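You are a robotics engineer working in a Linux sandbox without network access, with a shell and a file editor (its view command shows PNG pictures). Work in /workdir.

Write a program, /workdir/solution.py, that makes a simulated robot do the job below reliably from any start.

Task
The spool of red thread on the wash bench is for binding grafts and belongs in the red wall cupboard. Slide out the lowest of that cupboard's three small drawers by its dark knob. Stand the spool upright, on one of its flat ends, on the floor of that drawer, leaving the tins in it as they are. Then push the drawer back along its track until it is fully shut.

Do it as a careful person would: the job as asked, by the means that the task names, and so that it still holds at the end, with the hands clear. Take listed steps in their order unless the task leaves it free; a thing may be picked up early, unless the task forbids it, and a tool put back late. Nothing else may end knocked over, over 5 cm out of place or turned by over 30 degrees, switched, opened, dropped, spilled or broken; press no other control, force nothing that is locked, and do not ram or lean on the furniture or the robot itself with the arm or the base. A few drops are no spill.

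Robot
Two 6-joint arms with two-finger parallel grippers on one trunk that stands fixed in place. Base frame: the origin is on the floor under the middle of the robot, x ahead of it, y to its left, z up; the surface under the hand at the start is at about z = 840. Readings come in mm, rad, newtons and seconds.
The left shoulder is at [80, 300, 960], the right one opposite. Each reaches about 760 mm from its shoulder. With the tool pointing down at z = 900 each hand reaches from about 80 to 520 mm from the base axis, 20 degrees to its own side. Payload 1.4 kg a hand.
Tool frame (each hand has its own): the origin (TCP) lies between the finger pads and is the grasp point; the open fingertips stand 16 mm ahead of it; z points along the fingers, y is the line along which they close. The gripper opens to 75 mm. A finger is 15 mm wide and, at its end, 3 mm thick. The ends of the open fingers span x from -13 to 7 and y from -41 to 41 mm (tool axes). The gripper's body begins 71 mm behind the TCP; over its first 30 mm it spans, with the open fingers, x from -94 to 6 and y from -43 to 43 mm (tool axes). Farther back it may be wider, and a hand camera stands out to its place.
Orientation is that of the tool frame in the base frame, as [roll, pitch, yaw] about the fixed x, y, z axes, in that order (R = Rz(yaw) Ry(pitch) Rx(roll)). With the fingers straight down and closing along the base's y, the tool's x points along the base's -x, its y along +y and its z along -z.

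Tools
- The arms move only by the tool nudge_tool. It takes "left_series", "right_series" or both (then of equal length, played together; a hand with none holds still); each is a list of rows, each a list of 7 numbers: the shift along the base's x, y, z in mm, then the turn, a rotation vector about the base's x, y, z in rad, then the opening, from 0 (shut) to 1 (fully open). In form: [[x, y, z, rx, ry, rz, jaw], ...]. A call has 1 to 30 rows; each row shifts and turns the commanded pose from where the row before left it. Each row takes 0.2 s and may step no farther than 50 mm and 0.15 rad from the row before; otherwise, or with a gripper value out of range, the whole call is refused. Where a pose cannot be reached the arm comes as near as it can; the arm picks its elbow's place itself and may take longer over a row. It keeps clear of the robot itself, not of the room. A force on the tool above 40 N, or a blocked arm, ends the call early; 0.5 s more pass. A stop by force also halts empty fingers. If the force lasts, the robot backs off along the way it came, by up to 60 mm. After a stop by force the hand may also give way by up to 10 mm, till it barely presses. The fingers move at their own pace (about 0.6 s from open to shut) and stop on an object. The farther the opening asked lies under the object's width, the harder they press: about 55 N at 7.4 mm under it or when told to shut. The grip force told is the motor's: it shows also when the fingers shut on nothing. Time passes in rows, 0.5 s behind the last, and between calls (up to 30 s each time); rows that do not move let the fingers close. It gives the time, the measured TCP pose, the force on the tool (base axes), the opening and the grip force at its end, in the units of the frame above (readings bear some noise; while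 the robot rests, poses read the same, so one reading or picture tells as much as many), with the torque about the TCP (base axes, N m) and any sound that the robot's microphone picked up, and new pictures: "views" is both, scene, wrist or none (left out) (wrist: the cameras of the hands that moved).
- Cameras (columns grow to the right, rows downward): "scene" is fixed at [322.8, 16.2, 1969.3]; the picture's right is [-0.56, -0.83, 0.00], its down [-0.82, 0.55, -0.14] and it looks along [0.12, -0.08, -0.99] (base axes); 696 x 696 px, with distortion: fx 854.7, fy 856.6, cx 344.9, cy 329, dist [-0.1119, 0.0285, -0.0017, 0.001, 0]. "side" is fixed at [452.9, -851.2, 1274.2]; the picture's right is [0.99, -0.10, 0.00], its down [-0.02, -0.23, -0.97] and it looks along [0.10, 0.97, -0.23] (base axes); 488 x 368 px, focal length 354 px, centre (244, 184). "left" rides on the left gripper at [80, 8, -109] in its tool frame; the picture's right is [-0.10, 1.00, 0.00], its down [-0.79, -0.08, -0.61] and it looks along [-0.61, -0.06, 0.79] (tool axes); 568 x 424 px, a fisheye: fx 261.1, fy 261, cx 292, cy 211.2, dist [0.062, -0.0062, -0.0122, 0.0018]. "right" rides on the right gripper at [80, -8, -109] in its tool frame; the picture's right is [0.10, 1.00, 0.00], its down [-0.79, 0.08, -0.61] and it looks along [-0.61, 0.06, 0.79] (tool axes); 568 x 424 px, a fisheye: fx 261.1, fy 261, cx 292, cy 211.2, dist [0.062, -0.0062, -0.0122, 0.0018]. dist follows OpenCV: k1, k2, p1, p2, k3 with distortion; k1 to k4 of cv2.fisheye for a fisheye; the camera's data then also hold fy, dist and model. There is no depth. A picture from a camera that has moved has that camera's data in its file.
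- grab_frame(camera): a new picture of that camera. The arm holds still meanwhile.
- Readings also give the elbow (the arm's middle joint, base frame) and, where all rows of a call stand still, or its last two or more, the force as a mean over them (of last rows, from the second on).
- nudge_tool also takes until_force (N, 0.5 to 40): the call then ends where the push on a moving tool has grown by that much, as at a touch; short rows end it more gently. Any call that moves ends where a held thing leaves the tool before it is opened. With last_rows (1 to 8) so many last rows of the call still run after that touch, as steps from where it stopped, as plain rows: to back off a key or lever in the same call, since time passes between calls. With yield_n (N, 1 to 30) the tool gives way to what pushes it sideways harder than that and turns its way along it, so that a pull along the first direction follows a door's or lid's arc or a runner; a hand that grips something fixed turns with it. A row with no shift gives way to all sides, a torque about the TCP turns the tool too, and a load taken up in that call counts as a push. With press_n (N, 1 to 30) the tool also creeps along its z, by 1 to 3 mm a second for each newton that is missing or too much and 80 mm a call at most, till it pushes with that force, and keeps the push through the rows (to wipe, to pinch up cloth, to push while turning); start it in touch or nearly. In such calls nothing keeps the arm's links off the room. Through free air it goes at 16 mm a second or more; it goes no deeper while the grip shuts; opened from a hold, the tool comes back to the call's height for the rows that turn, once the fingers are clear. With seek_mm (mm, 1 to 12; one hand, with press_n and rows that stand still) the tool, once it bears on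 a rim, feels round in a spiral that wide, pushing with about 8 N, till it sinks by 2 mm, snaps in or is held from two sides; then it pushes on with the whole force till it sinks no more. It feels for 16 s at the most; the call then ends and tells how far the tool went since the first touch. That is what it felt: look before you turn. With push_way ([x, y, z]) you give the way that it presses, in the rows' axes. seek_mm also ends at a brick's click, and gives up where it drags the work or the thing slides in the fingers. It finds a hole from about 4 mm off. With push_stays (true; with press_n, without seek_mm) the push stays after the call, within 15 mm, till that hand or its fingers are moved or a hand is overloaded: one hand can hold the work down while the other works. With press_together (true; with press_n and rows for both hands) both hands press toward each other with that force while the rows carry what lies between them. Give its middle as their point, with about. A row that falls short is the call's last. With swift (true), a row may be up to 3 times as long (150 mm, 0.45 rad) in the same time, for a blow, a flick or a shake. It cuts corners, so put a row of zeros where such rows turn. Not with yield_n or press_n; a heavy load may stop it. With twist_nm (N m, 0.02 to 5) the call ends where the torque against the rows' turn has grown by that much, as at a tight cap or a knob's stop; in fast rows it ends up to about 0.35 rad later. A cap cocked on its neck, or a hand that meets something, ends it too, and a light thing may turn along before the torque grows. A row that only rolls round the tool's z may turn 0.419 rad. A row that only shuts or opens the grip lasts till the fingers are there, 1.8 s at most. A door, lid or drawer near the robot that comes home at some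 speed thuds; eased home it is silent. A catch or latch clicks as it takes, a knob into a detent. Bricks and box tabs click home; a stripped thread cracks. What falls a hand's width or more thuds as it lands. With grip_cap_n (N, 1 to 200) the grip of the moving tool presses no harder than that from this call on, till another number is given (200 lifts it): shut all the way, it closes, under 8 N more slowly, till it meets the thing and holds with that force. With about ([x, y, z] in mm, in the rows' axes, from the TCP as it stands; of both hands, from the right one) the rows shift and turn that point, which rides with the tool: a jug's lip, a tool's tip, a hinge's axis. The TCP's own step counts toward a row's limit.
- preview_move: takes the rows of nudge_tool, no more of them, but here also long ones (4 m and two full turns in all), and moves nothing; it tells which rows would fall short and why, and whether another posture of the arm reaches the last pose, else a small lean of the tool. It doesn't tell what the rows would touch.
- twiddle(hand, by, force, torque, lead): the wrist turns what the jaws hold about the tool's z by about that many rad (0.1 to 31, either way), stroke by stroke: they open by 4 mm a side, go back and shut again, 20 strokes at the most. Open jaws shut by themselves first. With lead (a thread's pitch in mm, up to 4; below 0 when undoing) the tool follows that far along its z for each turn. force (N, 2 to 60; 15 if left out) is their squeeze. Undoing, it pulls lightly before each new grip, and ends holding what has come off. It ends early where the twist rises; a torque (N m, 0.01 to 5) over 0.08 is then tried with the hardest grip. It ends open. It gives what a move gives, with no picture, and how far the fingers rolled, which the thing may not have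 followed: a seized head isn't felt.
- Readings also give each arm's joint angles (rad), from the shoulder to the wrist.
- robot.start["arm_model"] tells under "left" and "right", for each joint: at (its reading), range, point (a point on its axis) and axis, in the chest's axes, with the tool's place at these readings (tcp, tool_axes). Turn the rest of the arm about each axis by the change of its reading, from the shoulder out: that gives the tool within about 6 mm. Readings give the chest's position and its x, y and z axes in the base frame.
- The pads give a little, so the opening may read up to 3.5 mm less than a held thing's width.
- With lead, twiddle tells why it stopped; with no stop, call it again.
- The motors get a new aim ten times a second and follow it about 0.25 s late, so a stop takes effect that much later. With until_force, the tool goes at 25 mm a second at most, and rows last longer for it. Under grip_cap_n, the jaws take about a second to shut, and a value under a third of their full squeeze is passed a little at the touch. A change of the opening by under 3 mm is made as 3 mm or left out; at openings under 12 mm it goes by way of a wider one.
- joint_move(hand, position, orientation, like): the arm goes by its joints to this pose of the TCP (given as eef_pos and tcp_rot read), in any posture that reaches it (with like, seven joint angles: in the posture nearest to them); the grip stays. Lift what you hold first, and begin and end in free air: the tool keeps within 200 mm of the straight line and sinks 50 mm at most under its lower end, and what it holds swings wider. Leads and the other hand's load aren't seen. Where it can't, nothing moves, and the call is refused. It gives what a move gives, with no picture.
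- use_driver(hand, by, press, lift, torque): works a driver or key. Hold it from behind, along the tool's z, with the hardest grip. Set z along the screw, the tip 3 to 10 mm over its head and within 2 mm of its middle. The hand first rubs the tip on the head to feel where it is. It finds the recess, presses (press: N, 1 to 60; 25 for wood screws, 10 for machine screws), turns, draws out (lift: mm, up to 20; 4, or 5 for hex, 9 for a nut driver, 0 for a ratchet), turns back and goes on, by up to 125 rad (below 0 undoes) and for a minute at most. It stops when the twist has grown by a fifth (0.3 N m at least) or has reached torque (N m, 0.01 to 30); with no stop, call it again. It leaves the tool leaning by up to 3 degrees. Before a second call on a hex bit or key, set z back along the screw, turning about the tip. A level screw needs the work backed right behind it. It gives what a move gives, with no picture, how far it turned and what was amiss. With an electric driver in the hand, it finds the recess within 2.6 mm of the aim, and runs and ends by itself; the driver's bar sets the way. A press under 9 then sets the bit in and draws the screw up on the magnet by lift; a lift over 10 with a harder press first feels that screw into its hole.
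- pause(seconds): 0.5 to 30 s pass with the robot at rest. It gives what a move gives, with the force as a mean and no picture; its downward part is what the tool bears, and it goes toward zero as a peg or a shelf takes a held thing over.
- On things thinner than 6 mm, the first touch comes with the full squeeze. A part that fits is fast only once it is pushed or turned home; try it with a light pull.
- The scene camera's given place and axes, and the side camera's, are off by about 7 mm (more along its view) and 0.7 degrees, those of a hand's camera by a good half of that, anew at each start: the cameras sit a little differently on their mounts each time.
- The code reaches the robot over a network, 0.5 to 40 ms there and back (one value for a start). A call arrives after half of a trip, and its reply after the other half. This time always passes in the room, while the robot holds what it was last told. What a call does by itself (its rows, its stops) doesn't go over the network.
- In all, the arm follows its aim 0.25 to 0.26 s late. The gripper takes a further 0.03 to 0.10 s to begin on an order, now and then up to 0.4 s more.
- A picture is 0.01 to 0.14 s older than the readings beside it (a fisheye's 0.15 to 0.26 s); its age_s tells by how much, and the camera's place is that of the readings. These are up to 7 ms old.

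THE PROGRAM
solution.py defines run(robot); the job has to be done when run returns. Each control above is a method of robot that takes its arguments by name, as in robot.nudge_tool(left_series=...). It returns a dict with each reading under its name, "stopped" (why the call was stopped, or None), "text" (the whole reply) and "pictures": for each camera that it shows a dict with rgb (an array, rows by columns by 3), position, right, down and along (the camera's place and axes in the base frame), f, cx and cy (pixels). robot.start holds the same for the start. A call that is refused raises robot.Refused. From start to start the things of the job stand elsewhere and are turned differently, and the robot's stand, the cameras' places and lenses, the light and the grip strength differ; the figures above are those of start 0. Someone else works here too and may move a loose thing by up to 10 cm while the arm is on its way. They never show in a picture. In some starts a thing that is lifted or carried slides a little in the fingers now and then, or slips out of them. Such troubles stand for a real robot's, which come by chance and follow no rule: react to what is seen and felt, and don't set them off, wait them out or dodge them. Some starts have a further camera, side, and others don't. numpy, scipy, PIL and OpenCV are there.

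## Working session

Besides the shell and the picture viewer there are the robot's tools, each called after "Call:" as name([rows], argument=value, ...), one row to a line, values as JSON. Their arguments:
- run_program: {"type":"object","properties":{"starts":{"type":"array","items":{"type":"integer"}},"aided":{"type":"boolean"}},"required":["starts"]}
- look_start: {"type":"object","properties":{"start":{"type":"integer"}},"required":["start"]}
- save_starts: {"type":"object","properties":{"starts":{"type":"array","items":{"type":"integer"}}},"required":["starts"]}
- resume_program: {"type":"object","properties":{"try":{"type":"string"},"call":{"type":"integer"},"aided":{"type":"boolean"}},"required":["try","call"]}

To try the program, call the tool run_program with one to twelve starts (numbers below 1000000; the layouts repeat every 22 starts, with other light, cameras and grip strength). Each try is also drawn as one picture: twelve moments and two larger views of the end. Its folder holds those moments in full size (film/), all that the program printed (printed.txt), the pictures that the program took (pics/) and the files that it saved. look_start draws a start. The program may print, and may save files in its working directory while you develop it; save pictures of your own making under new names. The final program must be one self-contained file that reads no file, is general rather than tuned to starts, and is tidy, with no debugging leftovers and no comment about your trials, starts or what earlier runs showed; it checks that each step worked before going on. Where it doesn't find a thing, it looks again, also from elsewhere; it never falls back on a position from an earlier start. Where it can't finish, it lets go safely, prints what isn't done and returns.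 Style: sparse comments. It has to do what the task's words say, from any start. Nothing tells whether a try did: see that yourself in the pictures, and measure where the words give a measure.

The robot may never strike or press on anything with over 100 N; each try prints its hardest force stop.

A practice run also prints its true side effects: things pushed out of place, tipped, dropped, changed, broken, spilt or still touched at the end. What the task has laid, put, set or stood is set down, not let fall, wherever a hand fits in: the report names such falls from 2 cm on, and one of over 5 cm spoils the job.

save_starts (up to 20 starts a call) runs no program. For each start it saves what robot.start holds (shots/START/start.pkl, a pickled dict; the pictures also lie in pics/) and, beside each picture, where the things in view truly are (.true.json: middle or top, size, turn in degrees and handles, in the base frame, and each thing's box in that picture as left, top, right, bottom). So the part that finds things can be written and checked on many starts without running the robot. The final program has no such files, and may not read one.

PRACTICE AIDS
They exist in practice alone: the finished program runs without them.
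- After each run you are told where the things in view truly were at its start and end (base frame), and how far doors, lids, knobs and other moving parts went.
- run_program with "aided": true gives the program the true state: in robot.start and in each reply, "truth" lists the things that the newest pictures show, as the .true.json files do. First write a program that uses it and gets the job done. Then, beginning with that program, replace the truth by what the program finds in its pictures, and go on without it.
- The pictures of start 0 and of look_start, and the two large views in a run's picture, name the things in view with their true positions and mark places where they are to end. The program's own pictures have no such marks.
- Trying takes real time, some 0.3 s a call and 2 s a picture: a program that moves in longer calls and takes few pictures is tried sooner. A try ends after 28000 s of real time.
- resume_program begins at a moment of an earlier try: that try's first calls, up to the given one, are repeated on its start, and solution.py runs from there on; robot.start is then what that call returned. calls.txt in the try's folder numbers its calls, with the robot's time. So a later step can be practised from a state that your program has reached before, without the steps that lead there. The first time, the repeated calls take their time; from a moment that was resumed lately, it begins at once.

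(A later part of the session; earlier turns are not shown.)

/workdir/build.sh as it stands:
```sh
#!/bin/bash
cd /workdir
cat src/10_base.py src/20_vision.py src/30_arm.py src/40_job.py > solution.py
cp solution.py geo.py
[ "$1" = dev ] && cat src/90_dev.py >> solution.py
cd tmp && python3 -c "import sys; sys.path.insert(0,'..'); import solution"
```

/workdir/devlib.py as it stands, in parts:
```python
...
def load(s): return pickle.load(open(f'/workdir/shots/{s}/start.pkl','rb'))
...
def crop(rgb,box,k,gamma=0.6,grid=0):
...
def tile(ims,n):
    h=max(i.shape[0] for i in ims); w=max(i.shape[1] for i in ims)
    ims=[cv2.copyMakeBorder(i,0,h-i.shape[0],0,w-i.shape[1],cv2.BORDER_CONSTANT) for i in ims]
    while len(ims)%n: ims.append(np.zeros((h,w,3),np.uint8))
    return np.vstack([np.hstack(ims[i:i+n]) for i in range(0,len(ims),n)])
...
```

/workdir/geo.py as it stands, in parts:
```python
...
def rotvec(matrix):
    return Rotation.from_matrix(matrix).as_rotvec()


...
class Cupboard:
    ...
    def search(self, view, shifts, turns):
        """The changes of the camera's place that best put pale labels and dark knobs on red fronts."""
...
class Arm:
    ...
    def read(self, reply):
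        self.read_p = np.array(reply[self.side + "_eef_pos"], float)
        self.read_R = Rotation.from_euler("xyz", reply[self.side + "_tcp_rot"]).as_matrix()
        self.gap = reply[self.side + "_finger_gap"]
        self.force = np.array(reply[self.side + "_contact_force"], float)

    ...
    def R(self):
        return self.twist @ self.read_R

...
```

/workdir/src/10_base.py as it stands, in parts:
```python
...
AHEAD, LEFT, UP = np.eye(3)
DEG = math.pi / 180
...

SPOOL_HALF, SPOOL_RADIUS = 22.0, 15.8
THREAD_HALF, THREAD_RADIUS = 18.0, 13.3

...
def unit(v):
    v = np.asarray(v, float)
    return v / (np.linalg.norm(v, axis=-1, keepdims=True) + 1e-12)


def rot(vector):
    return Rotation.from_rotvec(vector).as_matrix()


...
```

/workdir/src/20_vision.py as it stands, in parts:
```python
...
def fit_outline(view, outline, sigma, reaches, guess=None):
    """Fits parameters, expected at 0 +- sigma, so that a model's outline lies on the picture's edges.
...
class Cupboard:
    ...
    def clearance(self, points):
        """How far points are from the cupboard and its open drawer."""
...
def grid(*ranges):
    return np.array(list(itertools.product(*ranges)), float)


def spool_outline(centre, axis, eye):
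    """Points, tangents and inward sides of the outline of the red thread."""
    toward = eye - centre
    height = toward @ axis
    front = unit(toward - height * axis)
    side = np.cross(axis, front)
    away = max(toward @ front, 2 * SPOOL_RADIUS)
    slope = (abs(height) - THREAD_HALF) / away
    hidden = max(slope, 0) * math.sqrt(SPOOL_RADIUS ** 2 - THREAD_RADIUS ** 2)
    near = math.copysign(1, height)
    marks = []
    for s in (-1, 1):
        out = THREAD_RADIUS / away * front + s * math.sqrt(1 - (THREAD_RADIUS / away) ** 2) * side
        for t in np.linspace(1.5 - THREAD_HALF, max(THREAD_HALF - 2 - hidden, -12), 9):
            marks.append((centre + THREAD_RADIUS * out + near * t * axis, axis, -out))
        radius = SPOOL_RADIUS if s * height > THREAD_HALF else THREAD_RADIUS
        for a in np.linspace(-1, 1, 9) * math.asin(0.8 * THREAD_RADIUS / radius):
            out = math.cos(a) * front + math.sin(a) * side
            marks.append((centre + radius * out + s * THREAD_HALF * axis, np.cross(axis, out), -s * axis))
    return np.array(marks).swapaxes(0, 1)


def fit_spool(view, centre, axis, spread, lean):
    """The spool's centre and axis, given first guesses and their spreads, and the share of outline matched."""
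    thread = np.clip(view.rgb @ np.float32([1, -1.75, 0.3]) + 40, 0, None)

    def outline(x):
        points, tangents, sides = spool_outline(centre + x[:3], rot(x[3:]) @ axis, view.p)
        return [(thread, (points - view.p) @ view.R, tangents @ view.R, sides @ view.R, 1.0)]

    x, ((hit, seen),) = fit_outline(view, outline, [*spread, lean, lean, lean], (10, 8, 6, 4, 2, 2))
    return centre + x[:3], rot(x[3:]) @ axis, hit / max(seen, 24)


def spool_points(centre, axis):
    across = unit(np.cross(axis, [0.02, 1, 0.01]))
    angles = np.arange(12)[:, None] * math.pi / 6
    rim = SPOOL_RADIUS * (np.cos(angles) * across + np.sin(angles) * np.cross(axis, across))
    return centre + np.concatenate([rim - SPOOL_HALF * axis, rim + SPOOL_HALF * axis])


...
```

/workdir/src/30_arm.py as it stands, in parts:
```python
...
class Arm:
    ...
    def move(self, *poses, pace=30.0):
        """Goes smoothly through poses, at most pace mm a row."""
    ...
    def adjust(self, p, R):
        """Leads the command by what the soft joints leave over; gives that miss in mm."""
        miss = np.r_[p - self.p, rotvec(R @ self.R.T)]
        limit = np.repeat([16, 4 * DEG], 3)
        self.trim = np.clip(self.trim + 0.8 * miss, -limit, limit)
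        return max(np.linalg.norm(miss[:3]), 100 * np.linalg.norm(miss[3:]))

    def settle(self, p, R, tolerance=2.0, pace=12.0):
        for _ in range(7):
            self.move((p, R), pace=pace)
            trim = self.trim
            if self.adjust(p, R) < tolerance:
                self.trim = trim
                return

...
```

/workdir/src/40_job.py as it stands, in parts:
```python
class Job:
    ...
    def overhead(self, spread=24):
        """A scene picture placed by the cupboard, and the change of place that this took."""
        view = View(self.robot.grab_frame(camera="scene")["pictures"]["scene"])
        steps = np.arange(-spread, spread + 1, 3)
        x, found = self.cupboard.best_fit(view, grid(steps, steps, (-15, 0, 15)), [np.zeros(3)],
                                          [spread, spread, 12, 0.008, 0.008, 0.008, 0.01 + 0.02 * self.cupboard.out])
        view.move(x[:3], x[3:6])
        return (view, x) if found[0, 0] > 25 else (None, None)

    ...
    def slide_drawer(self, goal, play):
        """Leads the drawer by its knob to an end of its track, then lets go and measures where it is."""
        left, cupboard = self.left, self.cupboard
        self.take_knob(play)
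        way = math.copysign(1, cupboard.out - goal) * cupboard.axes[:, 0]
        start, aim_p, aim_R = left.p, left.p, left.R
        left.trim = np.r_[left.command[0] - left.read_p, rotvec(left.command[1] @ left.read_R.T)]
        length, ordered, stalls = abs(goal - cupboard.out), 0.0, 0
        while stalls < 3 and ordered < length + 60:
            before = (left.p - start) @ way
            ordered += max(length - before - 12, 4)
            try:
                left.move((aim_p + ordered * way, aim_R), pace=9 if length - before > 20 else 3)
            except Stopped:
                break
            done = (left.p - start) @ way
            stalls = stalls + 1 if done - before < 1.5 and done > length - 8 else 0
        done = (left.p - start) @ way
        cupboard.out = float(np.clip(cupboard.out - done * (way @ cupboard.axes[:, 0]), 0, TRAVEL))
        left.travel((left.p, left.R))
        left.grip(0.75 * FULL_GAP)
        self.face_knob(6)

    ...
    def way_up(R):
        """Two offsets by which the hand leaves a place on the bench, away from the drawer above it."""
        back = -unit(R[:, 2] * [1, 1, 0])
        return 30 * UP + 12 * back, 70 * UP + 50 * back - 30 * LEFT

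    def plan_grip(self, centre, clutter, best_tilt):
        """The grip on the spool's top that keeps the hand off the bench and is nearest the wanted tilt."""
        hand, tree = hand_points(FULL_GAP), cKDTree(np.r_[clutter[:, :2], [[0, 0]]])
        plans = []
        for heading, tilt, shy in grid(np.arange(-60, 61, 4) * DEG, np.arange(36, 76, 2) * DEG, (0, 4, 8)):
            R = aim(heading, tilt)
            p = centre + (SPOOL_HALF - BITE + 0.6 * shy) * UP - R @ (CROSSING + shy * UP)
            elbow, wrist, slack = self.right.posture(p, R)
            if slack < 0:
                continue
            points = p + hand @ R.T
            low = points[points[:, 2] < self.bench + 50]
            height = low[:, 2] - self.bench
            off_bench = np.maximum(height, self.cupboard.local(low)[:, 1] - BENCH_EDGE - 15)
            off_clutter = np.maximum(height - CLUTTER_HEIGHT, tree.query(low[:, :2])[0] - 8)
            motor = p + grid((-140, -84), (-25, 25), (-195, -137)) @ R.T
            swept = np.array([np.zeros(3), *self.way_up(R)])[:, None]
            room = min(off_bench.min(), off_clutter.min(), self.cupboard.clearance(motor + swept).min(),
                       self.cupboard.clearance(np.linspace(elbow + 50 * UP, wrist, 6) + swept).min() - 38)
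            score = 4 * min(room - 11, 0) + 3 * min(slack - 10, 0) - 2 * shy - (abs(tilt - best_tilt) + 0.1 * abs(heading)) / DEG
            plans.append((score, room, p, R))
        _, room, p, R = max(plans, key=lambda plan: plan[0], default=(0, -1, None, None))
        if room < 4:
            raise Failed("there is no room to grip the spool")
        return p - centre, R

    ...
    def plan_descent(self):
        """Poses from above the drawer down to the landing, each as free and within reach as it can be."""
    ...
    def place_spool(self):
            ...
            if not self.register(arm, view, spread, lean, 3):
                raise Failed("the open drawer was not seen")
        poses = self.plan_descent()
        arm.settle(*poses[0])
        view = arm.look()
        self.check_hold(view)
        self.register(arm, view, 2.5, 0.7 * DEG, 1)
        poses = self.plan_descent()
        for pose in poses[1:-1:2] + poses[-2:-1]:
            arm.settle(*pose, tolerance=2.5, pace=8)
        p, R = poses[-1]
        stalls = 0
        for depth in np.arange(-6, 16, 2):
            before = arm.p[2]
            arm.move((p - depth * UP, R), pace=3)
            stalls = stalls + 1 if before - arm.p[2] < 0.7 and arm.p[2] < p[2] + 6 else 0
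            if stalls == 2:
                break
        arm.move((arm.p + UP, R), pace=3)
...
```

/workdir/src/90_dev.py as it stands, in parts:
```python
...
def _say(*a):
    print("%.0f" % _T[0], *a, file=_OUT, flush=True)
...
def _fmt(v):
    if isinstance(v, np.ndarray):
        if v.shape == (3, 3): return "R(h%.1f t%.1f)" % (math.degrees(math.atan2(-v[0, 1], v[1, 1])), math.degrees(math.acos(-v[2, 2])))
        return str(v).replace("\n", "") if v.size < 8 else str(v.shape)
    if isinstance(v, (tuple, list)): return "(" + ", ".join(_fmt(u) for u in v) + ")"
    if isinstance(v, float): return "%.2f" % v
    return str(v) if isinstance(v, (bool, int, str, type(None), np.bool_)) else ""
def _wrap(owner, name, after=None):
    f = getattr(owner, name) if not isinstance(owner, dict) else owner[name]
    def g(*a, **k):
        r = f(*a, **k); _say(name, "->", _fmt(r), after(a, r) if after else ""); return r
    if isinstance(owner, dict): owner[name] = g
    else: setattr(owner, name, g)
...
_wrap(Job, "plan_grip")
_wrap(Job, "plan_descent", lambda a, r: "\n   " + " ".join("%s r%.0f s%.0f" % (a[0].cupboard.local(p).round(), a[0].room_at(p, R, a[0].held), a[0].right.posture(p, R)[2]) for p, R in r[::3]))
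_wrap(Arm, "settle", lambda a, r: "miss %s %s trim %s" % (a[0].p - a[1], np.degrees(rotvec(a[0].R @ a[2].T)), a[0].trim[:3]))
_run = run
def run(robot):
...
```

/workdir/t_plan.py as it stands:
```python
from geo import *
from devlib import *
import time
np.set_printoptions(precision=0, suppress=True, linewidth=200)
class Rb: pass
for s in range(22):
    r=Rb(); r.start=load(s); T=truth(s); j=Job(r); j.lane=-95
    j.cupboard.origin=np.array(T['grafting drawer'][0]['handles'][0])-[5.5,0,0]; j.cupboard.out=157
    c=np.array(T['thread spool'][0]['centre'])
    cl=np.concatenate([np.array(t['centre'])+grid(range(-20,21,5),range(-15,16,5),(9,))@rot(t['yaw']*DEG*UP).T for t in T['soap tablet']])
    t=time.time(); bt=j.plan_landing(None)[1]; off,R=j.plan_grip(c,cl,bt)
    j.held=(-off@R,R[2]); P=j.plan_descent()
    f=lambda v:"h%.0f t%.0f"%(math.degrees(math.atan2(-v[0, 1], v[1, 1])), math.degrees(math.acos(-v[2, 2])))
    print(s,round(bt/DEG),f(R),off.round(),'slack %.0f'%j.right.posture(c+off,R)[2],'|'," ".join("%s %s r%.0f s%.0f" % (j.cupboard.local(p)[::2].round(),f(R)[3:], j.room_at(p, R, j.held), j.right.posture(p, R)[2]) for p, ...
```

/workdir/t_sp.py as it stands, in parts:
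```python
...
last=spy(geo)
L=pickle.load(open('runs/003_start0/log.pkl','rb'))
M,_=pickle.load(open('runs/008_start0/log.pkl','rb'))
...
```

View /workdir/tmp/a.png

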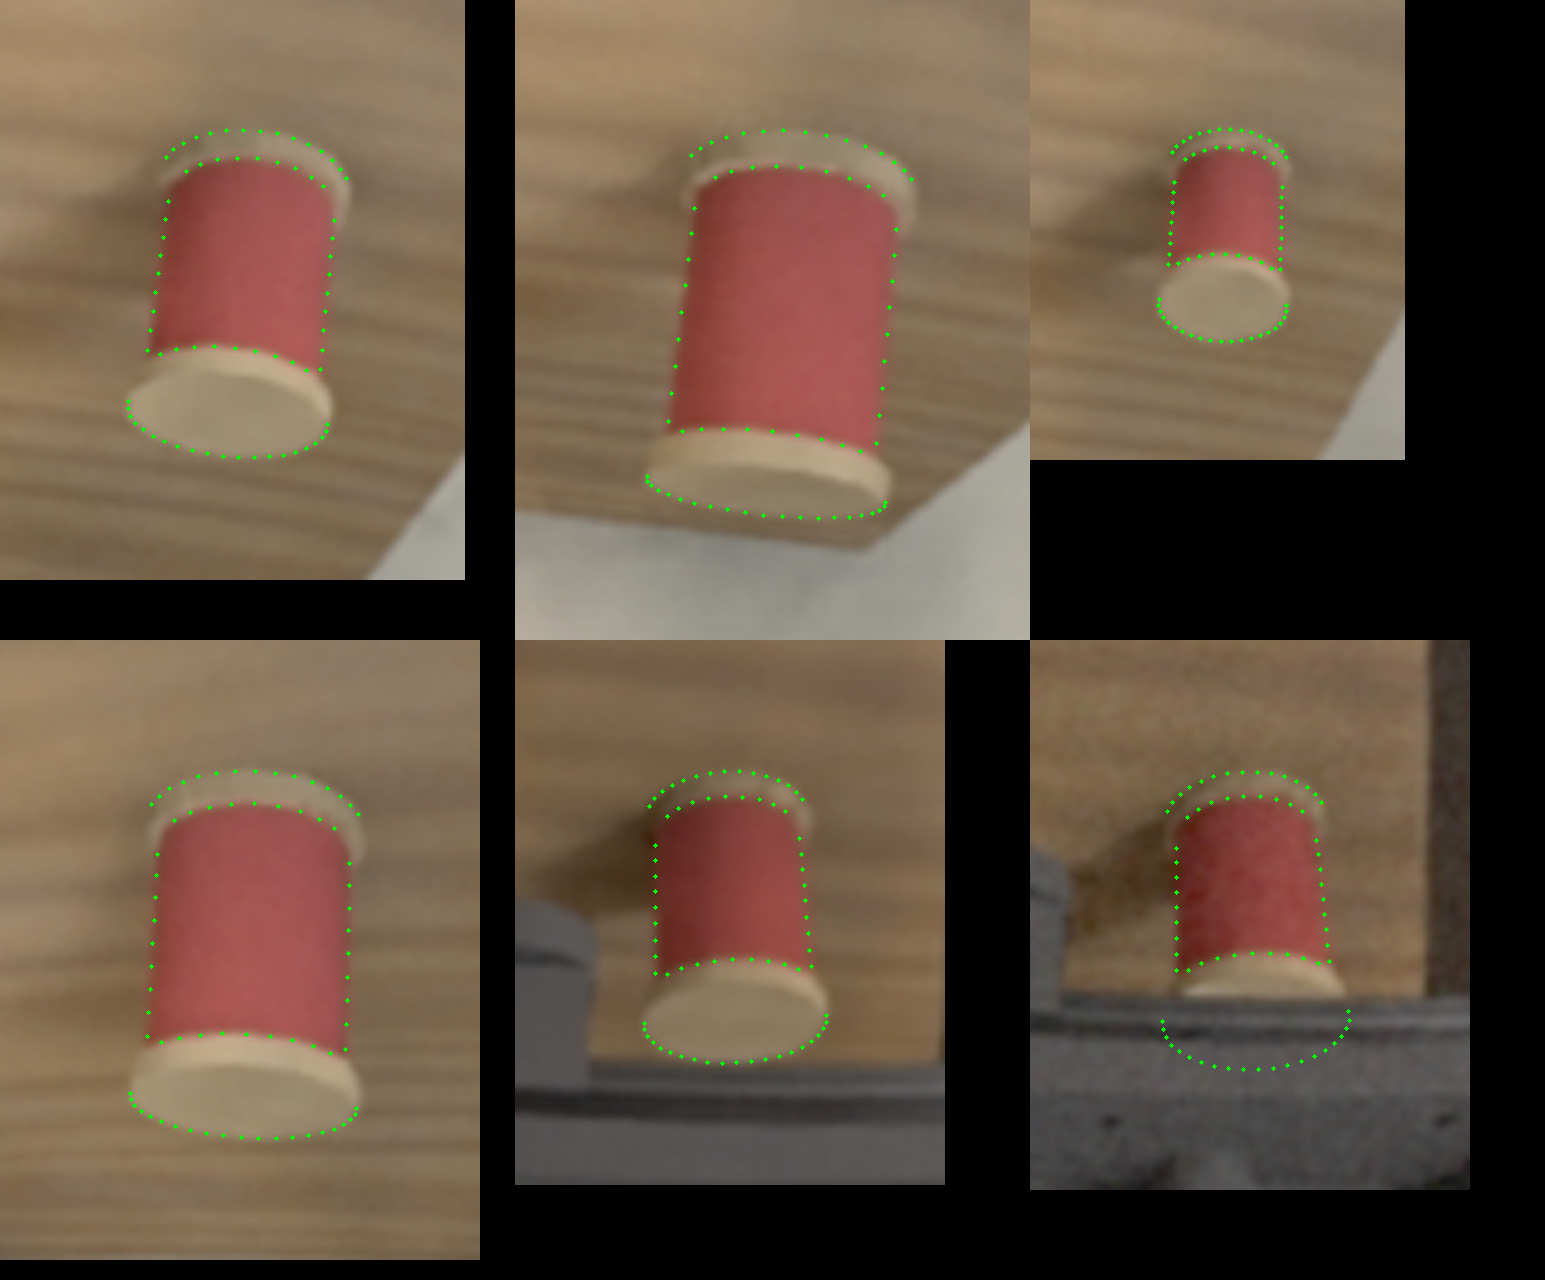

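```bash
cd /workdir && python3 - <<'EOF'
s=open('src/10_base.py').read()
s=s.replace("SPOOL_HALF, SPOOL_RADIUS = 22.0, 15.8","SPOOL_HALF, SPOOL_RADIUS = 22.0, 15.7").replace("THREAD_HALF, THREAD_RADIUS = 18.0, 13.3","THREAD_HALF, THREAD_RADIUS = 17.85, 13.75")
open('src/10_base.py','w').write(s)
s=open('src/20_vision.py').read()
a=s.index("def spool_outline"); b=s.index("def spool_points")
s=s[:a]+'''def spool_outline(centre, axis, eye):
    """Points, tangents and inward sides of the outlines of the red thread and of the pale ends."""
    toward = eye - centre
    height = toward @ axis
    front = unit(toward - height * axis)
    side = np.cross(axis, front)
    away = max(toward @ front, 2 * SPOOL_RADIUS)
    hidden = max(abs(height) - THREAD_HALF, 0) / away * math.sqrt(SPOOL_RADIUS ** 2 - THREAD_RADIUS ** 2)

    def arc(level, radius, angles):
        out = np.cos(angles)[:, None] * front + np.sin(angles)[:, None] * side
        return np.stack([centre + radius * out + level * axis, np.cross(axis, out), 0 * out - np.sign(level) * axis], 1)

    thread, ends, fan = [], [], np.linspace(-1, 1, 9)
    for s in (-1, 1):
        out = THREAD_RADIUS / away * front + s * math.sqrt(1 - (THREAD_RADIUS / away) ** 2) * side
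        levels = math.copysign(1, height) * np.linspace(1.5 - THREAD_HALF, max(THREAD_HALF - 2 - hidden, -12), 9)
        thread.append([(centre + THREAD_RADIUS * out + level * axis, axis, -out) for level in levels])
        radius = SPOOL_RADIUS if s * height > THREAD_HALF else THREAD_RADIUS
        thread.append(arc(s * THREAD_HALF, radius, fan * math.asin(0.8 * THREAD_RADIUS / radius)))
        ends.append(arc(s * SPOOL_HALF, SPOOL_RADIUS, 1.2 * fan + math.pi * (s * height > SPOOL_HALF)))
    return np.concatenate(thread).swapaxes(0, 1), np.concatenate(ends).swapaxes(0, 1)


def fit_spool(view, centre, axis, spread, lean):
    """The spool's centre and axis, given first guesses and their spreads, and the share of outline matched."""
    images = np.clip(view.rgb @ np.float32([1, -1.75, 0.3]) + 40, 0, None), view.rgb[..., 1:].mean(2)

    def outline(x):
        groups = spool_outline(centre + x[:3], rot(x[3:]) @ axis, view.p)
        return [(image, (points - view.p) @ view.R, tangents @ view.R, sides @ view.R, 1.0)
                for image, (points, tangents, sides) in zip(images, groups)]

    sigma = [*spread, lean, lean, lean]
    x, _ = fit_outline(view, lambda x: outline(x)[:1], sigma, (10, 8, 6, 4))
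    x, ((hit, seen), _) = fit_outline(view, outline, sigma, (3, 2, 2), x)
    return centre + x[:3], rot(x[3:]) @ axis, hit / max(seen, 24)


'''+s[b:]
open('src/20_vision.py','w').write(s)
s=open('src/40_job.py').read()
old=s[s.index("            motor = p + grid((-140"):s.index("            plans.append((score, room, p, R))")]
new='''            room = min(off_bench.min(), off_clutter.min())
            if room < 0:
                continue
            near, far = self.way_up(R)
            swept = np.r_[np.linspace(0 * near, near, 3), np.linspace(near, far, 5)][:, None]
            headroom = min(self.cupboard.clearance(p + motors @ R.T + swept).min(),
                           self.cupboard.clearance(np.linspace(elbow + 50 * UP, wrist, 8) + swept).min() - 38)
            score = (4 * min(room - 11, 0) + 3 * min(slack - 10, 0) - min(headroom - 50, 0) ** 2 / 60 - 2 * shy
                     - ((tilt - best_tilt) / DEG) ** 2 / 30 - 0.05 * abs(heading) / DEG)
            room = min(room, headroom - 4)
'''
s=s.replace(old,new)
s=s.replace("        plans = []\n        for heading, tilt, shy","        motors = grid((-140, -112, -84), (-28, 0, 28), (-195, -166, -137))\n        plans = []\n        for heading, tilt, shy")
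s=s.replace("return 30 * UP + 12 * back, 70 * UP + 50 * back - 30 * LEFT","return 28 * UP + 12 * back, 55 * UP + 40 * back - 30 * LEFT")
open('src/40_job.py','w').write(s)
s=open('t_plan.py').read()
s=s.replace("j.held=(-off@R,R[2]); P=j.plan_descent()","j.held=(-off@R,R[2]); P=[]; n,fa=j.way_up(R); print('head %.0f'%j.cupboard.clearance(c+off+grid((-140, -112, -84), (-28, 0, 28), (-195, -166, -137))@R.T+np.linspace(n,fa,5)[:,None]).min(),end=' ')")
open('t_plan.py','w').write(s)
EOF
./build.sh dev; python3 t_plan.py | cut -c1-120
```

```text
head 71 0 59 h-0 t52 [ 1.  0. 17.] slack 124 |  1.2
head 116 1 65 h-8 t58 [ 0. -0. 17.] slack 108 |  1.2
head 139 2 65 h20 t58 [ 0.  0. 17.] slack 111 |  1.1
head 93 3 65 h48 t58 [ 0.  0. 17.] slack 86 |  1.2
head 129 4 65 h12 t58 [ 0.  0. 17.] slack 85 |  1.0
head 134 5 65 h40 t58 [ 0.  0. 17.] slack 87 |  1.1
head 59 6 65 h-20 t58 [ 0. -0. 17.] slack 61 |  1.1
head 108 7 65 h-0 t58 [ 0.  0. 17.] slack 86 |  0.9
head 70 8 65 h40 t58 [ 0.  0. 17.] slack 9 |  0.7
head 67 9 65 h-8 t58 [ 0. -0. 17.] slack 128 |  1.1
head 95 10 69 h-0 t58 [ 0.  0. 17.] slack 130 |  1.1
head 51 11 69 h8 t58 [ 0.  0. 17.] slack 122 |  1.2
head 52 12 65 h-0 t52 [ 1.  0. 17.] slack 134 |  1.1Traceback (most recent call last):
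  File "/workdir/t_plan.py", line 11, in <module>
    t=time.time(); bt=j.plan_landing(None)[1]; off,R=j.plan_grip(c,cl,bt)
                                                     ~~~~~~~~~~~^^^^^^^^^
  File "/workdir/geo.py", line 690, in plan_grip
    raise Failed("there is no room to grip the spool")
geo.Failed: there is no room to grip the spool
```

Call:
run_program(starts=[0], aided=true)

```text
start 0: the program ran to its end; ended at 151 s after 100 calls; force stops 0; side effects: none; picture: runs/009_start0/film.png
truly, at the start (base frame, mm): grafting drawer middle [692.0, -30.0, 1158.0], slid to 0.0 (shut 0.0, open 158.0); thread spool middle [549.0, -297.0, 862.0], turned 16.0 degrees; soap tablet middle [393.0, -300.0, 849.0], turned -66.0 degrees; soap tablet middle [393.0, -355.0, 849.0], turned -54.0 degrees; soap tablet middle [323.0, -300.0, 849.0], turned -90.0 degrees; soap tablet middle [323.0, -355.0, 849.0], turned -78.0 degrees; well pump switch middle [476.0, 325.0, 752.0], turned to -30.0 degrees (shut -30.0, open 30.0); priming cock middle [515.0, 432.0, 830.0], turned to -0.0 degrees (shut 0.0, open 90.0); peg drawer middle [523.0, -456.0, 702.0], slid to 0.0 (shut 0.0, open 360.0); dish cloth middle [440.0, -616.0, 841.0], its own corners [[308.0, -544.0, 841.0], [309.0, -548.0, 843.0], [569.0, -548.0, 843.0], [570.0, -547.0, 841.0]], 53% lying open; pot of basil middle [710.0, -521.0, 965.0], turned -90.0 degrees; suction valve middle [335.0, 600.0, 580.0], turned to 90.0 degrees (shut 0.0, open 90.0)
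truly, at the end (base frame, mm): grafting drawer middle [692.0, -30.0, 1158.0], slid to 0.0 (shut 0.0, open 158.0); thread spool middle [714.0, -126.0, 1161.0], turned 15.0 degrees; soap tablet middle [393.0, -355.0, 849.0], turned -54.0 degrees; soap tablet middle [393.0, -300.0, 849.0], turned -66.0 degrees; soap tablet middle [323.0, -355.0, 849.0], turned -78.0 degrees; soap tablet middle [323.0, -300.0, 849.0], turned -90.0 degrees; dish cloth middle [440.0, -616.0, 841.0], its own corners [[308.0, -544.0, 841.0], [309.0, -548.0, 843.0], [569.0, -548.0, 843.0], [570.0, -547.0, 841.0]], 53% lying open; peg drawer middle [523.0, -456.0, 702.0], slid to 0.0 (shut 0.0, open 360.0); well pump switch middle [476.0, 325.0, 752.0], turned to -30.0 degrees (shut -30.0, open 30.0); pot of basil middle [710.0, -521.0, 965.0], turned -90.0 degrees; plant tag drawer middle [692.0, -30.0, 1247.0], slid to 0.0 (shut 0.0, open 158.0); button drawer middle [736.0, -333.0, 1276.0], slid to 0.0 (shut 0.0, open 115.0); elastic drawer middle [736.0, -448.0, 1276.0], slid to 0.0 (shut 0.0, open 115.0)
truly, parts that move: grafting drawer slides from 0 (shut) to 158 (open) mm: 0 at the start, 0 to 158.4 on the way, 0 at the end; well pump switch turns from -30 (shut) to 30 (open) degrees: -30 at the start, -30 to -30 on the way, -30 at the end; priming cock turns from 0 (shut) to 90 (open) degrees: -0 at the start, -0 to -0 on the way, -0 at the end; peg drawer slides from 0 (shut) to 360 (open) mm: 0 at the start, 0 to 0 on the way, 0 at the end; suction valve turns from 0 (shut) to 90 (open) degrees: 90 at the start, 90 to 90 on the way, 90 at the end; plant tag drawer slides from 0 (shut) to 158 (open) mm: 0 at the start, 0 to 0 on the way, 0 at the end; button drawer slides from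 0 (shut) to 115 (open) mm: 0 at the start, 0 to 0 on the way, 0 at the end; elastic drawer slides from 0 (shut) to 115 (open) mm: 0 at the start, 0 to 0 on the way, 0 at the end
Done: the spool stands in the lowest drawer, and the drawer is shut.
```

```bash
cd /workdir
cat > show.py <<'EOF'
import sys,pickle,glob
from devlib import *
run=glob.glob(f'runs/{sys.argv[1]}*')[0]
L,F=pickle.load(open(run+'/log.pkl','rb'))
ims=[]
for a in sys.argv[2:]:
    i=int(a); o=L[i][2]; pic=list(o['pictures'].values())[0]; rgb=pic['rgb']
    if rgb.shape[0]>600: k=600/696
    else: k=1.1
    im=crop(rgb,(0,0,rgb.shape[1],rgb.shape[0]),k,.65)
    for n in (6,7):
        fs=[f for f in F if f[0]==i and f[1]==n]
        if not fs: continue
        f=max(fs,key=lambda f:f[2][:,0].sum()) if n==7 else fs[-1]
        for P,ok in f[3]:
            for (u,v),o in zip(P,ok*np.ones(len(P))): cv2.circle(im,(int((u+.5)*k),int((v+.5)*k)),1,(0,255,0) if o else (255,128,0),-1)
    cv2.putText(im,a,(5,20),0,.7,(0,255,255),2); ims.append(im)
cv2.imwrite('tmp/a.png',tile(ims,min(3,len(ims))))
EOF
awk '/plan_grip/{f=1} f' runs/009_start0/dev.txt | cut -c1-190 | sed 's/ \[\]$//; s/grab_frame//; s/-> None//' | grep -v best_fit
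```

```text
47 plan_grip -> ([ 1.2  0.  17. ], R(h-0.0 t52.0)) 
51   #30 r 9 p [512.6, -334.1, 936.3] F [-0.9, -0.2, 1.1] gap 75.0 
51   #31  {'camera': 'right'} [([548.0, -373.0, 862.0], 0)] [158.4]
51 fit_spool -> ([ 548.4 -355.6  862.4], [ 0. -0.  1.], 1.00) lean [ 0.2 -0.4]
51 spot_spool -> [ 548.6 -356.1  862. ] right bias [-0.   0.   1.2] twist [-1.3 -0.2 -0. ] mount [-4.4 -2.1 -0.5]
52   #32 r 2 p [512.5, -333.9, 936.3] F [-2.0, 1.0, 1.0] gap 75.0 
54   #33 r 8 p [410.8, -327.7, 1023.6] F [0.9, -0.3, -2.0] gap 75.0 
54   #34  {'camera': 'right'} [([548.0, -373.0, 862.0], 0)] [158.4]
54 fit_spool -> ([ 547.6 -381.1  861.9], [0. 0. 1.], 1.00) lean [0.2 0.6]
54 spot_spool -> [ 548.3 -379.4  862. ] right bias [0.  0.  1.3] twist [-0.7 -0.4 -0. ] mount [-4.5 -2.  -0.5]
54 plan_grip -> ([ 1.2  0.  17. ], R(h-0.0 t52.0)) 
57   #35 r 9 p [510.5, -408.4, 937.5] F [-2.6, 1.2, -0.2] gap 75.0 
57   #36  {'camera': 'right'} [([548.0, -373.0, 862.0], 0)] [158.4]
57 fit_spool -> ([ 550.1 -374.5  863. ], [-0. -0.  1.], 1.00) lean [-0.3 -0.5]
57 spot_spool -> [ 549.6 -375.2  862. ] right bias [0.  0.  0.8] twist [-1.2 -0.1 -0. ] mount [-4.5 -2.  -0.5]
60   #37 r 8 p [535.2, -375.9, 906.2] F [-4.4, 0.8, -0.1] gap 75.0 
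60   #38 r 2 p [537.5, -375.5, 905.8] F [-3.6, 0.3, 0.0] gap 75.0 
60 settle  miss [-1.3 -0.3 -0.4] [-0.   0.   0.1] trim [ 2.8  0.6 -0. ]
60   #39  {'camera': 'right'} [([548.0, -373.0, 862.0], 0)] [158.4]
60 fit_spool -> ([ 549.2 -371.5  862. ], [ 0. -0.  1.], 1.00) lean [ 0.2 -0. ]
60 spot_spool -> [ 549.3 -371.6  862. ] right bias [0.  0.  0.8] twist [-1.2 -0.2 -0. ] mount [-4.5 -2.  -0.5]
62   #40 r 4 p [546.6, -372.1, 888.2] F [-3.9, -1.3, -1.7] gap 75.0 
62 settle  miss [-0.2 -0.5  1.6] [-0.1 -0.3 -0.2] trim [ 2.8  0.6 -0. ]
62   #41  {'camera': 'right'} [([548.0, -373.0, 862.0], 0)] [158.4]
62 fit_spool -> ([ 548.9 -371.8  862.4], [-0.  0.  1.], 1.00) lean [-0.5  0. ]
62 spot_spool -> [ 548.7 -371.8  862. ] right bias [0.  0.  0.4] twist [-1.2  0.3  0. ] mount [-4.6 -2.1 -0.5]
63   #42 r 3 p [551.0, -372.7, 881.2] F [-3.6, 0.5, 1.5] gap 75.0 
64   #43 r 2 p [552.5, -372.8, 882.3] F [-1.3, -0.4, 1.8] gap 75.0 
65   #44 r 2 p [551.2, -372.4, 878.8] F [-0.2, -1.2, 0.6] gap 75.0 
65 settle  miss [ 1.3 -0.6  0.2] [-0.  -0.4 -0.2] trim [-0.2  2.1 -5. ]
65   #45  {'camera': 'right'} [([548.0, -373.0, 862.0], 0)] [158.4]
65 fit_spool -> ([ 548.6 -371.1  861.6], [-0. -0.  1.], 1.00) lean [-0.3 -0.1]
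65 spot_spool -> [ 548.5 -371.2  862. ] right bias [0.  0.  0.8] twist [-1.3  0.6  0. ] mount [-4.5 -2.  -0.6]
67   #46 r 4 p [550.9, -371.7, 878.2] F [0.6, -0.6, 1.3] gap 30.8 
69   #47 r 9 p [512.0, -398.8, 925.6] F [3.9, -1.8, -1.4] gap 30.8 
69   #48  {'camera': 'right'} [([510.0, -398.0, 909.0], 1)] [158.4]
69 fit_spool -> ([ 509.5 -399.1  909.6], [ 0. -0.  1.], 1.00) lean [ 0.7 -0.2]
69 check_hold -> True [14.7 -0.4  8.5] axis tilt 52.1 roll -0.1
69 plan_descent -> (([ 517.6 -124.2 1278.3], R(h-0.0 t73.0)), ([ 519.6 -124.2 1268.3], R(h-0.0 t71.0)), ([ 521.6 -124.2 1258.3], R(h-0.0 t69.0)), ([ 523.6 -124.2 1248.3], R(h-0.0 t67.0)), ([
   [-75. -95. 113.] r49 s11 [-69. -95.  83.] r40 s8 [-55. -95.  53.] r22 s9 [-41. -95.  23.] r9 s8
76   #49 r 30 p [461.0, -133.1, 1292.1] F [-4.0, -3.2, -8.8] gap 30.6 
77   #50 r 3 p [461.9, -126.2, 1293.1] F [-2.2, -3.0, -6.1] gap 30.6 
78   #51 r 2 p [464.7, -124.3, 1283.6] F [2.7, 1.2, 3.4] gap 30.6 
78 settle  miss [ 2.1 -0.1 -3.9] [-0.7  0.6  0.3] trim [0. 0. 0.]
78   #52  {'camera': 'right'} [([469.0, -123.0, 1267.0], 23)] [158.4]
78 fit_spool -> ([ 469.1 -124.6 1268. ], [-0.4  0.   0.9], 1.00) lean [-22.5   0.5]
78 check_hold -> True [14.3 -0.1  9.1] axis tilt 49.3 roll -0.0
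78 register -> True right bias [0.4 3.  8.1] twist [-2.8 -0.3  1.2] mount [-4.5 -2.  -0.6] out 158.6 origin [ 592.6  -29.2 1165.5]
80   #53 r 7 p [500.6, -128.4, 1282.0] F [-2.6, -2.5, -5.7] gap 30.6 
80 settle  miss [-1.6 -1.1  1.8] [-0.5 -0.5  0.1] trim [0. 0. 0.]
80   #54  {'camera': 'right'} [([504.0, -125.0, 1266.0], 23)] [158.4]
80 fit_spool -> ([ 505.8 -125.8 1273.9], [-0.4  0.   0.9], 1.00) lean [-23.2   0.6]
80 check_hold -> True [14.1 -0.3  9.2] axis tilt 49.5 roll 0.1
80 register -> True right bias [0.4 5.1 8.4] twist [-2.7 -0.4  1.4] mount [-4.5 -2.  -0.6] out 158.3 origin [ 592.6  -29.2 1165.5]
80 plan_descent -> (([ 517.6 -124.2 1278.5], R(h-0.0 t72.0)), ([ 519.6 -124.2 1268.5], R(h-0.0 t70.0)), ([ 521.6 -124.2 1258.5], R(h-0.0 t68.0)), ([ 523.6 -124.2 1248.5], R(h-0.0 t66.0)), ([
   [-75. -95. 113.] r48 s10 [-69. -95.  83.] r40 s7 [-55. -95.  53.] r22 s8 [-41. -95.  23.] r9 s7
82   #55 r 4 p [515.1, -129.0, 1271.2] F [-4.2, -1.9, -5.6] gap 30.6 
83   #56 r 2 p [516.3, -130.0, 1270.4] F [-4.7, -0.7, -2.8] gap 30.6 
83 settle  miss [-0.9 -0.7  0.3] [-0.2 -0.1  0.1] trim [ 1.7 -0.2 -0.9]
83   #57  {'camera': 'right'} [([520.0, -127.0, 1254.0], 22)] [158.4]
83 fit_spool -> ([ 520.9 -125.3 1262.5], [-0.4  0.   0.9], 1.00) lean [-22.2   0.1]
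83 check_hold -> True [14.2 -0.3  9. ] axis tilt 49.3 roll -0.0
83 register -> True right bias [0.5 4.8 8.7] twist [-2.7 -0.3  1.4] mount [-4.5 -2.  -0.6] out 158.3 origin [ 592.6  -29.2 1165.5]
83 plan_descent -> (([ 519.6 -124.2 1278.5], R(h-0.0 t72.0)), ([ 521.6 -124.2 1268.5], R(h-0.0 t70.0)), ([ 523.6 -124.2 1258.5], R(h-0.0 t68.0)), ([ 533.6 -124.2 1248.5], R(h-0.0 t68.0)), ([
   [-73. -95. 113.] r50 s9 [-59. -95.  83.] r40 s11 [-53. -95.  53.] r23 s7 [-41. -95.  23.] r9 s8
85   #58 r 4 p [520.9, -129.3, 1261.0] F [-4.4, -1.4, -5.6] gap 30.6 
85 settle  miss [-0.2 -0.3  1.3] [-0.2 -0.2  0.1] trim [ 1.7 -0.2 -0.9]
87   #59 r 6 p [533.3, -129.6, 1239.8] F [-3.2, -1.2, -2.5] gap 30.6 
87 settle  miss [ 0.2 -0.6  0.1] [-0.3  0.   0.3] trim [ 1.7 -0.2 -0.9]
88   #60 r 5 p [537.6, -130.0, 1222.4] F [-1.3, -0.9, -0.4] gap 30.6 
89   #61 r 2 p [537.1, -129.2, 1217.7] F [-3.9, -1.8, -4.7] gap 30.6 
89 settle  miss [-0.  -0.2 -2. ] [-0.2  0.5  0.2] trim [ 1.3  0.5 -3. ]
91   #62 r 6 p [547.5, -128.9, 1196.0] F [-2.7, -1.5, -2.8] gap 30.6 
92   #63 r 2 p [549.1, -127.5, 1194.9] F [3.8, 1.4, 2.7] gap 30.6 
93   #64 r 2 p [546.9, -129.1, 1202.3] F [-4.1, -0.8, -3.4] gap 30.6 
94   #65 r 2 p [548.0, -128.9, 1197.7] F [3.9, 2.6, 4.2] gap 30.6 
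94 settle  miss [ 0.9  0.1 -2. ] [ 0.   0.2 -0.1] trim [-0.4 -0.7  1.8]
95   #66 r 3 p [547.3, -130.3, 1196.5] F [1.7, 1.3, 1.8] gap 30.6 
96   #67 r 3 p [549.2, -129.1, 1189.2] F [-7.5, -2.5, -7.4] gap 30.6 
96 settle  miss [ 0.1 -0.1 -0.5] [-0.3 -0.2 -0.2] trim [ 1.   0.3 -3.6]
98   #68 r 7 p [550.2, -129.1, 1185.0] F [-0.2, -0.4, -0.6] gap 30.6 
99   #69 r 3 p [552.0, -128.2, 1180.3] F [-0.2, 1.3, -0.5] gap 30.6 
100   #70 r 3 p [552.2, -128.3, 1180.5] F [4.5, 2.2, 5.4] gap 30.6 
101   #71 r 3 p [552.1, -128.3, 1180.4] F [3.2, 1.8, 4.8] gap 30.6 
102   #72 r 3 p [552.3, -128.0, 1180.3] F [-4.9, -1.6, -4.6] gap 30.6 
104   #73 r 4 p [552.2, -127.8, 1180.4] F [0.7, -0.1, 1.1] gap 47.5 
105   #74 r 3 p [552.0, -127.1, 1179.5] F [2.3, 0.8, 1.6] gap 47.5 
107   #75 r 7 p [540.6, -129.9, 1207.3] F [8.9, 3.5, 8.7] gap 47.5 
108   #76 r 6 p [533.5, -129.9, 1233.4] F [1.4, 1.1, 1.7] gap 47.5 
110   #77 r 5 p [523.9, -129.4, 1250.8] F [2.3, 1.8, 3.0] gap 47.5 
112   #78 r 5 p [520.4, -127.1, 1263.3] F [-0.2, -0.8, -2.4] gap 47.5 
117   #79 r 27 p [409.5, -335.4, 1024.7] F [-0.1, 0.6, 1.3] gap 47.5 
117   #80  {'camera': 'scene'} [([556.0, -126.0, 1161.0], 0)] [158.3]
121   #81 l 16 p [381.1, -26.5, 1162.9] F [-0.5, 4.0, -0.9] gap 55.9 
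121 settle  miss [ 0.2  3.  -1.9] [-0.2  0.3 -0.1] trim [0. 0. 0.]
121   #82  {'camera': 'left'} [([556.0, -126.0, 1161.0], 0)] [158.3]
121 register -> True left bias [-0.7  0.5  0.7] twist [ 0.9 -0.2  1.8] mount [-1.1  2.   0.7] out 159.6 origin [ 592.6  -29.2 1165.5]
123   #83 l 5 p [409.5, -28.0, 1165.7] F [-2.3, 2.7, -1.4] gap 55.9 
124   #84 l 2 p [411.0, -29.5, 1164.7] F [-2.5, 2.2, -2.7] gap 55.9 
124 settle  miss [-0.7  0.2 -0.1] [-0.1  0.   0. ] trim [ 1.8 -1.4 -0.7]
124   #85  {'camera': 'left'} [([556.0, -126.0, 1161.0], 0)] [158.3]
124 register -> True left bias [-2.6 -1.4  0.6] twist [0.9 0.  1.6] mount [-1.2  2.1  0.7] out 159.6 origin [ 592.6  -29.2 1165.5]
126   #86 l 7 p [437.4, -28.9, 1165.0] F [-2.2, 3.2, -2.3] gap 55.9 
126 settle  miss [-1.2 -1.1  0.1] [-0.1  0.1 -0. ] trim [ 1.8 -1.4 -0.7]
128   #87 l 4 p [437.7, -27.8, 1165.2] F [-2.6, 2.7, -0.3] gap 21.0 
134   #88 l 26 p [584.2, -25.5, 1165.9] F [-6.4, 5.8, -0.1] gap 21.0 
135   #89 l 4 p [588.7, -25.6, 1165.7] F [-11.1, 9.6, 0.1] gap 21.0 
136   #90 l 4 p [592.0, -25.6, 1165.9] F [-8.7, 6.6, 0.3] gap 21.0 
138   #91 l 4 p [595.3, -25.4, 1165.9] F [-8.2, 6.8, 0.1] gap 21.0  ['heard: thud']
139   #92 l 4 p [595.7, -25.4, 1165.6] F [-13.1, 7.6, 0.7] gap 21.0 
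140   #93 l 4 p [596.1, -25.3, 1165.3] F [-15.1, 9.0, -0.4] gap 21.1 
142   #94 l 4 p [596.5, -25.3, 1165.0] F [-17.6, 10.0, 0.6] gap 21.1 
143   #95 l 2 p [595.0, -25.6, 1166.2] F [2.9, -2.6, 2.7] gap 21.1 
145   #96 l 4 p [594.7, -26.1, 1166.2] F [0.3, 0.2, 0.0] gap 56.1 
146   #97 l 5 p [541.8, -29.0, 1159.9] F [4.5, -4.4, 1.8] gap 56.1 
147   #98 l 2 p [540.3, -28.3, 1161.2] F [3.8, -3.8, 1.8] gap 56.1 
147 settle  miss [ 0.9 -0.5 -3.7] [ 0.1  0.3 -0. ] trim [-1.9  1.   4. ]
147   #99  {'camera': 'left'} [([714.0, -126.0, 1161.0], 0)] [0.0]
147 register -> True left bias [ 1.1 -1.7 -1.5] twist [0.4 0.5 1.7] mount [-1.3  2.   0.7] out 0.6 origin [ 592.6  -29.2 1165.5]
151   #100 l 16 p [389.4, 201.4, 1094.9] F [2.9, -2.2, 2.1] gap 56.1 
```

```bash
cd /workdir && python3 show.py 009 34 45 48 52 57 80 && cat > summ.py <<'EOF'
import sys,glob,pickle,re,numpy as np
for run in sorted(glob.glob(f'runs/{sys.argv[1]}_*'),key=lambda r:int(r.split('start')[1])):
    t=open(run+'/dev.txt').read().split('\n')
    print(run,open(run+'/printed.txt').read().strip()[-150:])
    ev=[l for l in t if 'stopped' in l or 'heard' in l or '-> False' in l or '-> None right' in l or 'short' in l]
    for l in ev[:12]: print('    ',re.sub(r' F \[.*?\]','',l)[:170])
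    print('    grips',[l.split('->')[1].strip() for l in t if 'plan_grip' in l])
    print('    holds',[re.sub(r' +',' ',l.split('True')[1].replace('axis tilt','').split('roll')[0]).strip() for l in t if 'check_hold -> True' in l])
    sp=[m.group(1) for l in t for m in [re.search(r'grab_frame.*?\[\((\[.*?\], \d+)\)\]',l)] if m]
    print('    spool',[s.replace('.0','') for i,s in enumerate(sp) if i==0 or s!=sp[i-1]])
    tw=[l for l in t if 'register -> True' in l]
    for side in ('left','right'):
        a=[l for l in tw if side in l]
        if a: print('    ',a[-1].split('True')[1][:130])
EOF
```

```text
(no output)
```

View /workdir/tmp/a.png

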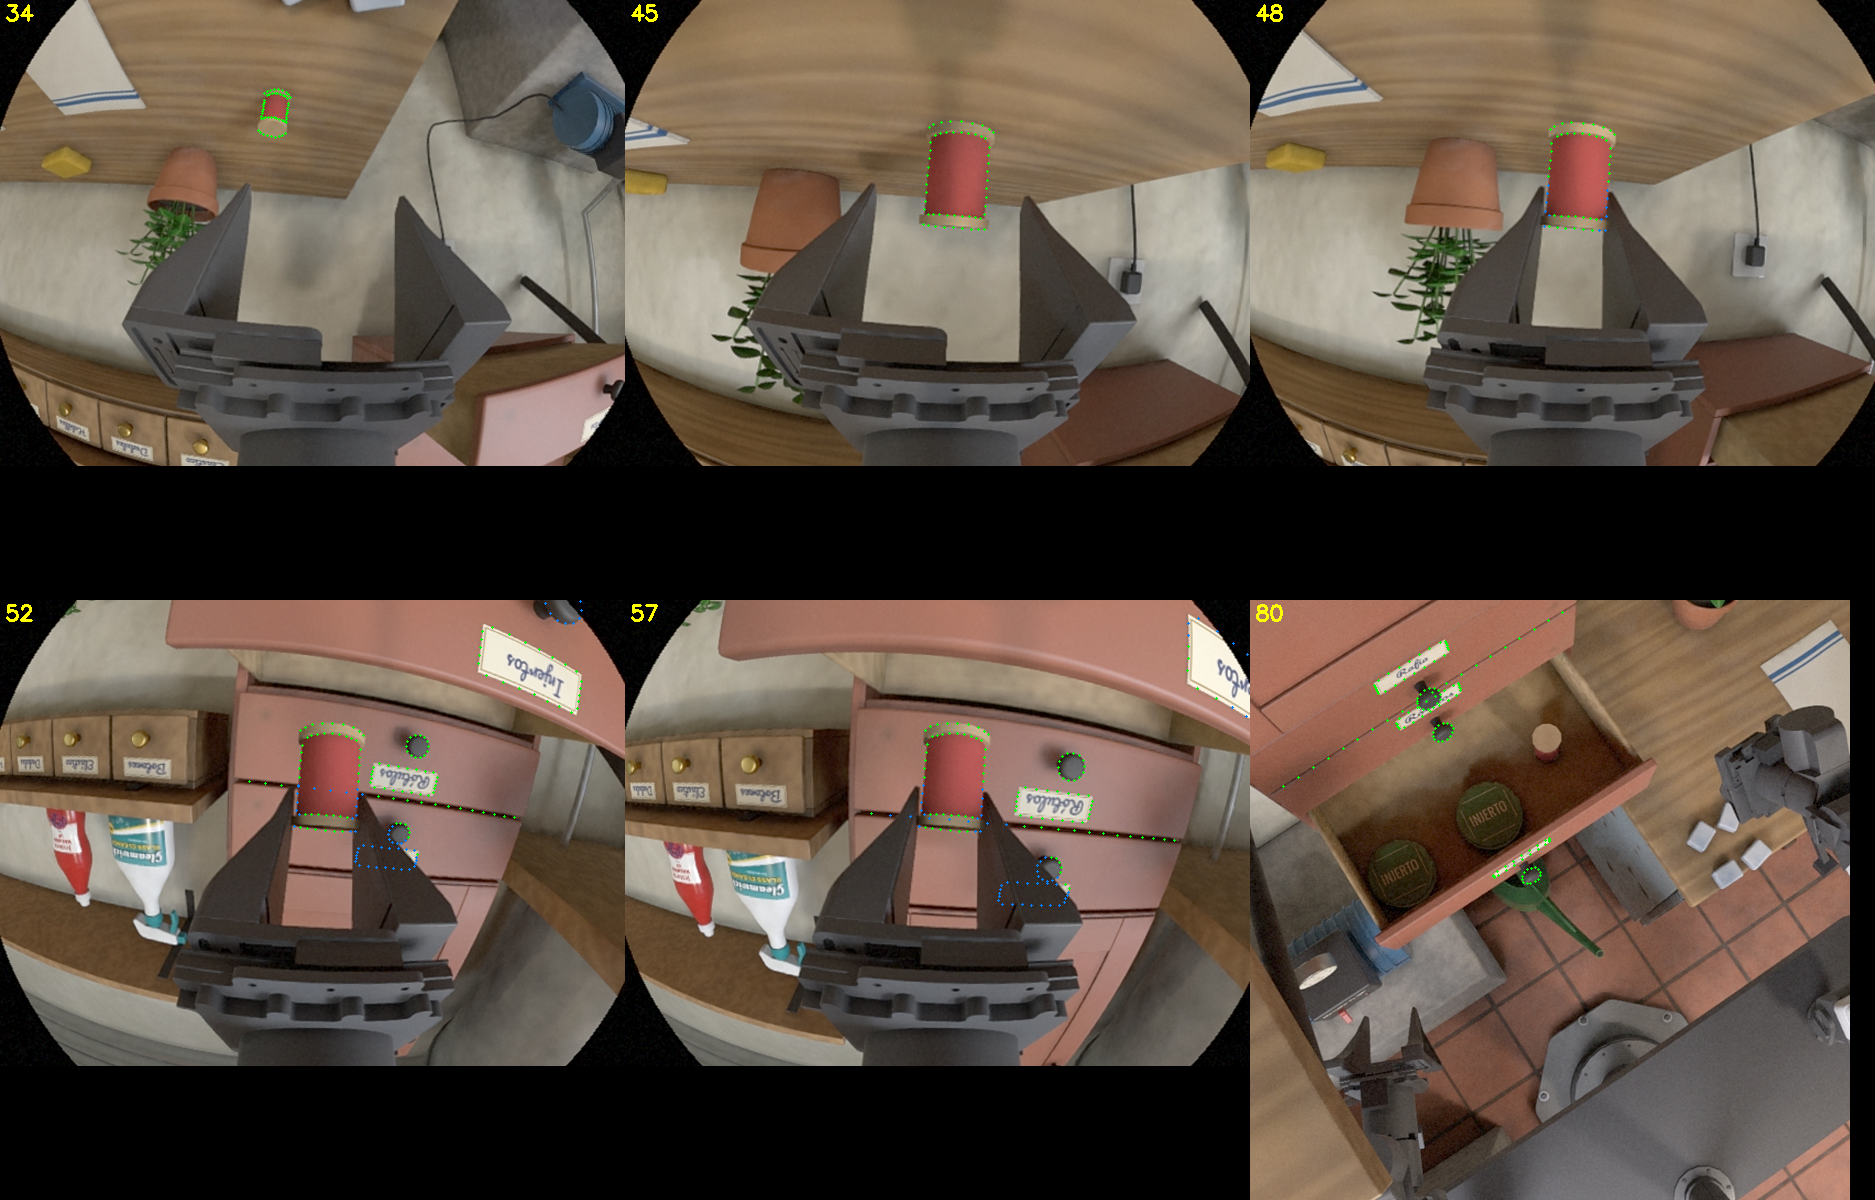

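```bash
cd /workdir && python3 - <<'EOF'
s=open('src/40_job.py').read()
s=s.replace("pace=9 if length - before > 20 else 3)","pace=9 if length - before > 20 else 1.2)")
s=s.replace('''        for pose in poses[1:-1:2] + poses[-2:-1]:
            arm.settle(*pose, tolerance=2.5, pace=8)
''','''        for pose in poses[2:-1]:
            arm.move(pose, pace=6)
            arm.adjust(*pose)
''')
open('src/40_job.py','w').write(s)
s=open('src/30_arm.py').read()
s=s.replace("self.trim + 0.8 * miss","self.trim + 0.7 * miss")
open('src/30_arm.py','w').write(s)
s=open('src/90_dev.py').read()
s=s.replace('''_wrap(Job, "plan_descent", lambda a, r: "\\n   " + ''','''_wrap(Job, "plan_descent", lambda a, r: "t%.0f " % math.degrees(math.acos(-r[-1][1][2, 2])) + ''')
s=s.replace('''_say(name, "->", _fmt(r),''','''_say(name, "->", _fmt(r) if name != "plan_descent" else "",''')
s=s.replace("_run = run",'''_wrap(Arm, "adjust", lambda a, r: "miss %s %s" % (a[0].p - a[1], np.degrees(rotvec(a[0].R @ a[2].T))))
_run = run''')
open('src/90_dev.py','w').write(s)
EOF
./build.sh dev
```

```text
(no output)
```

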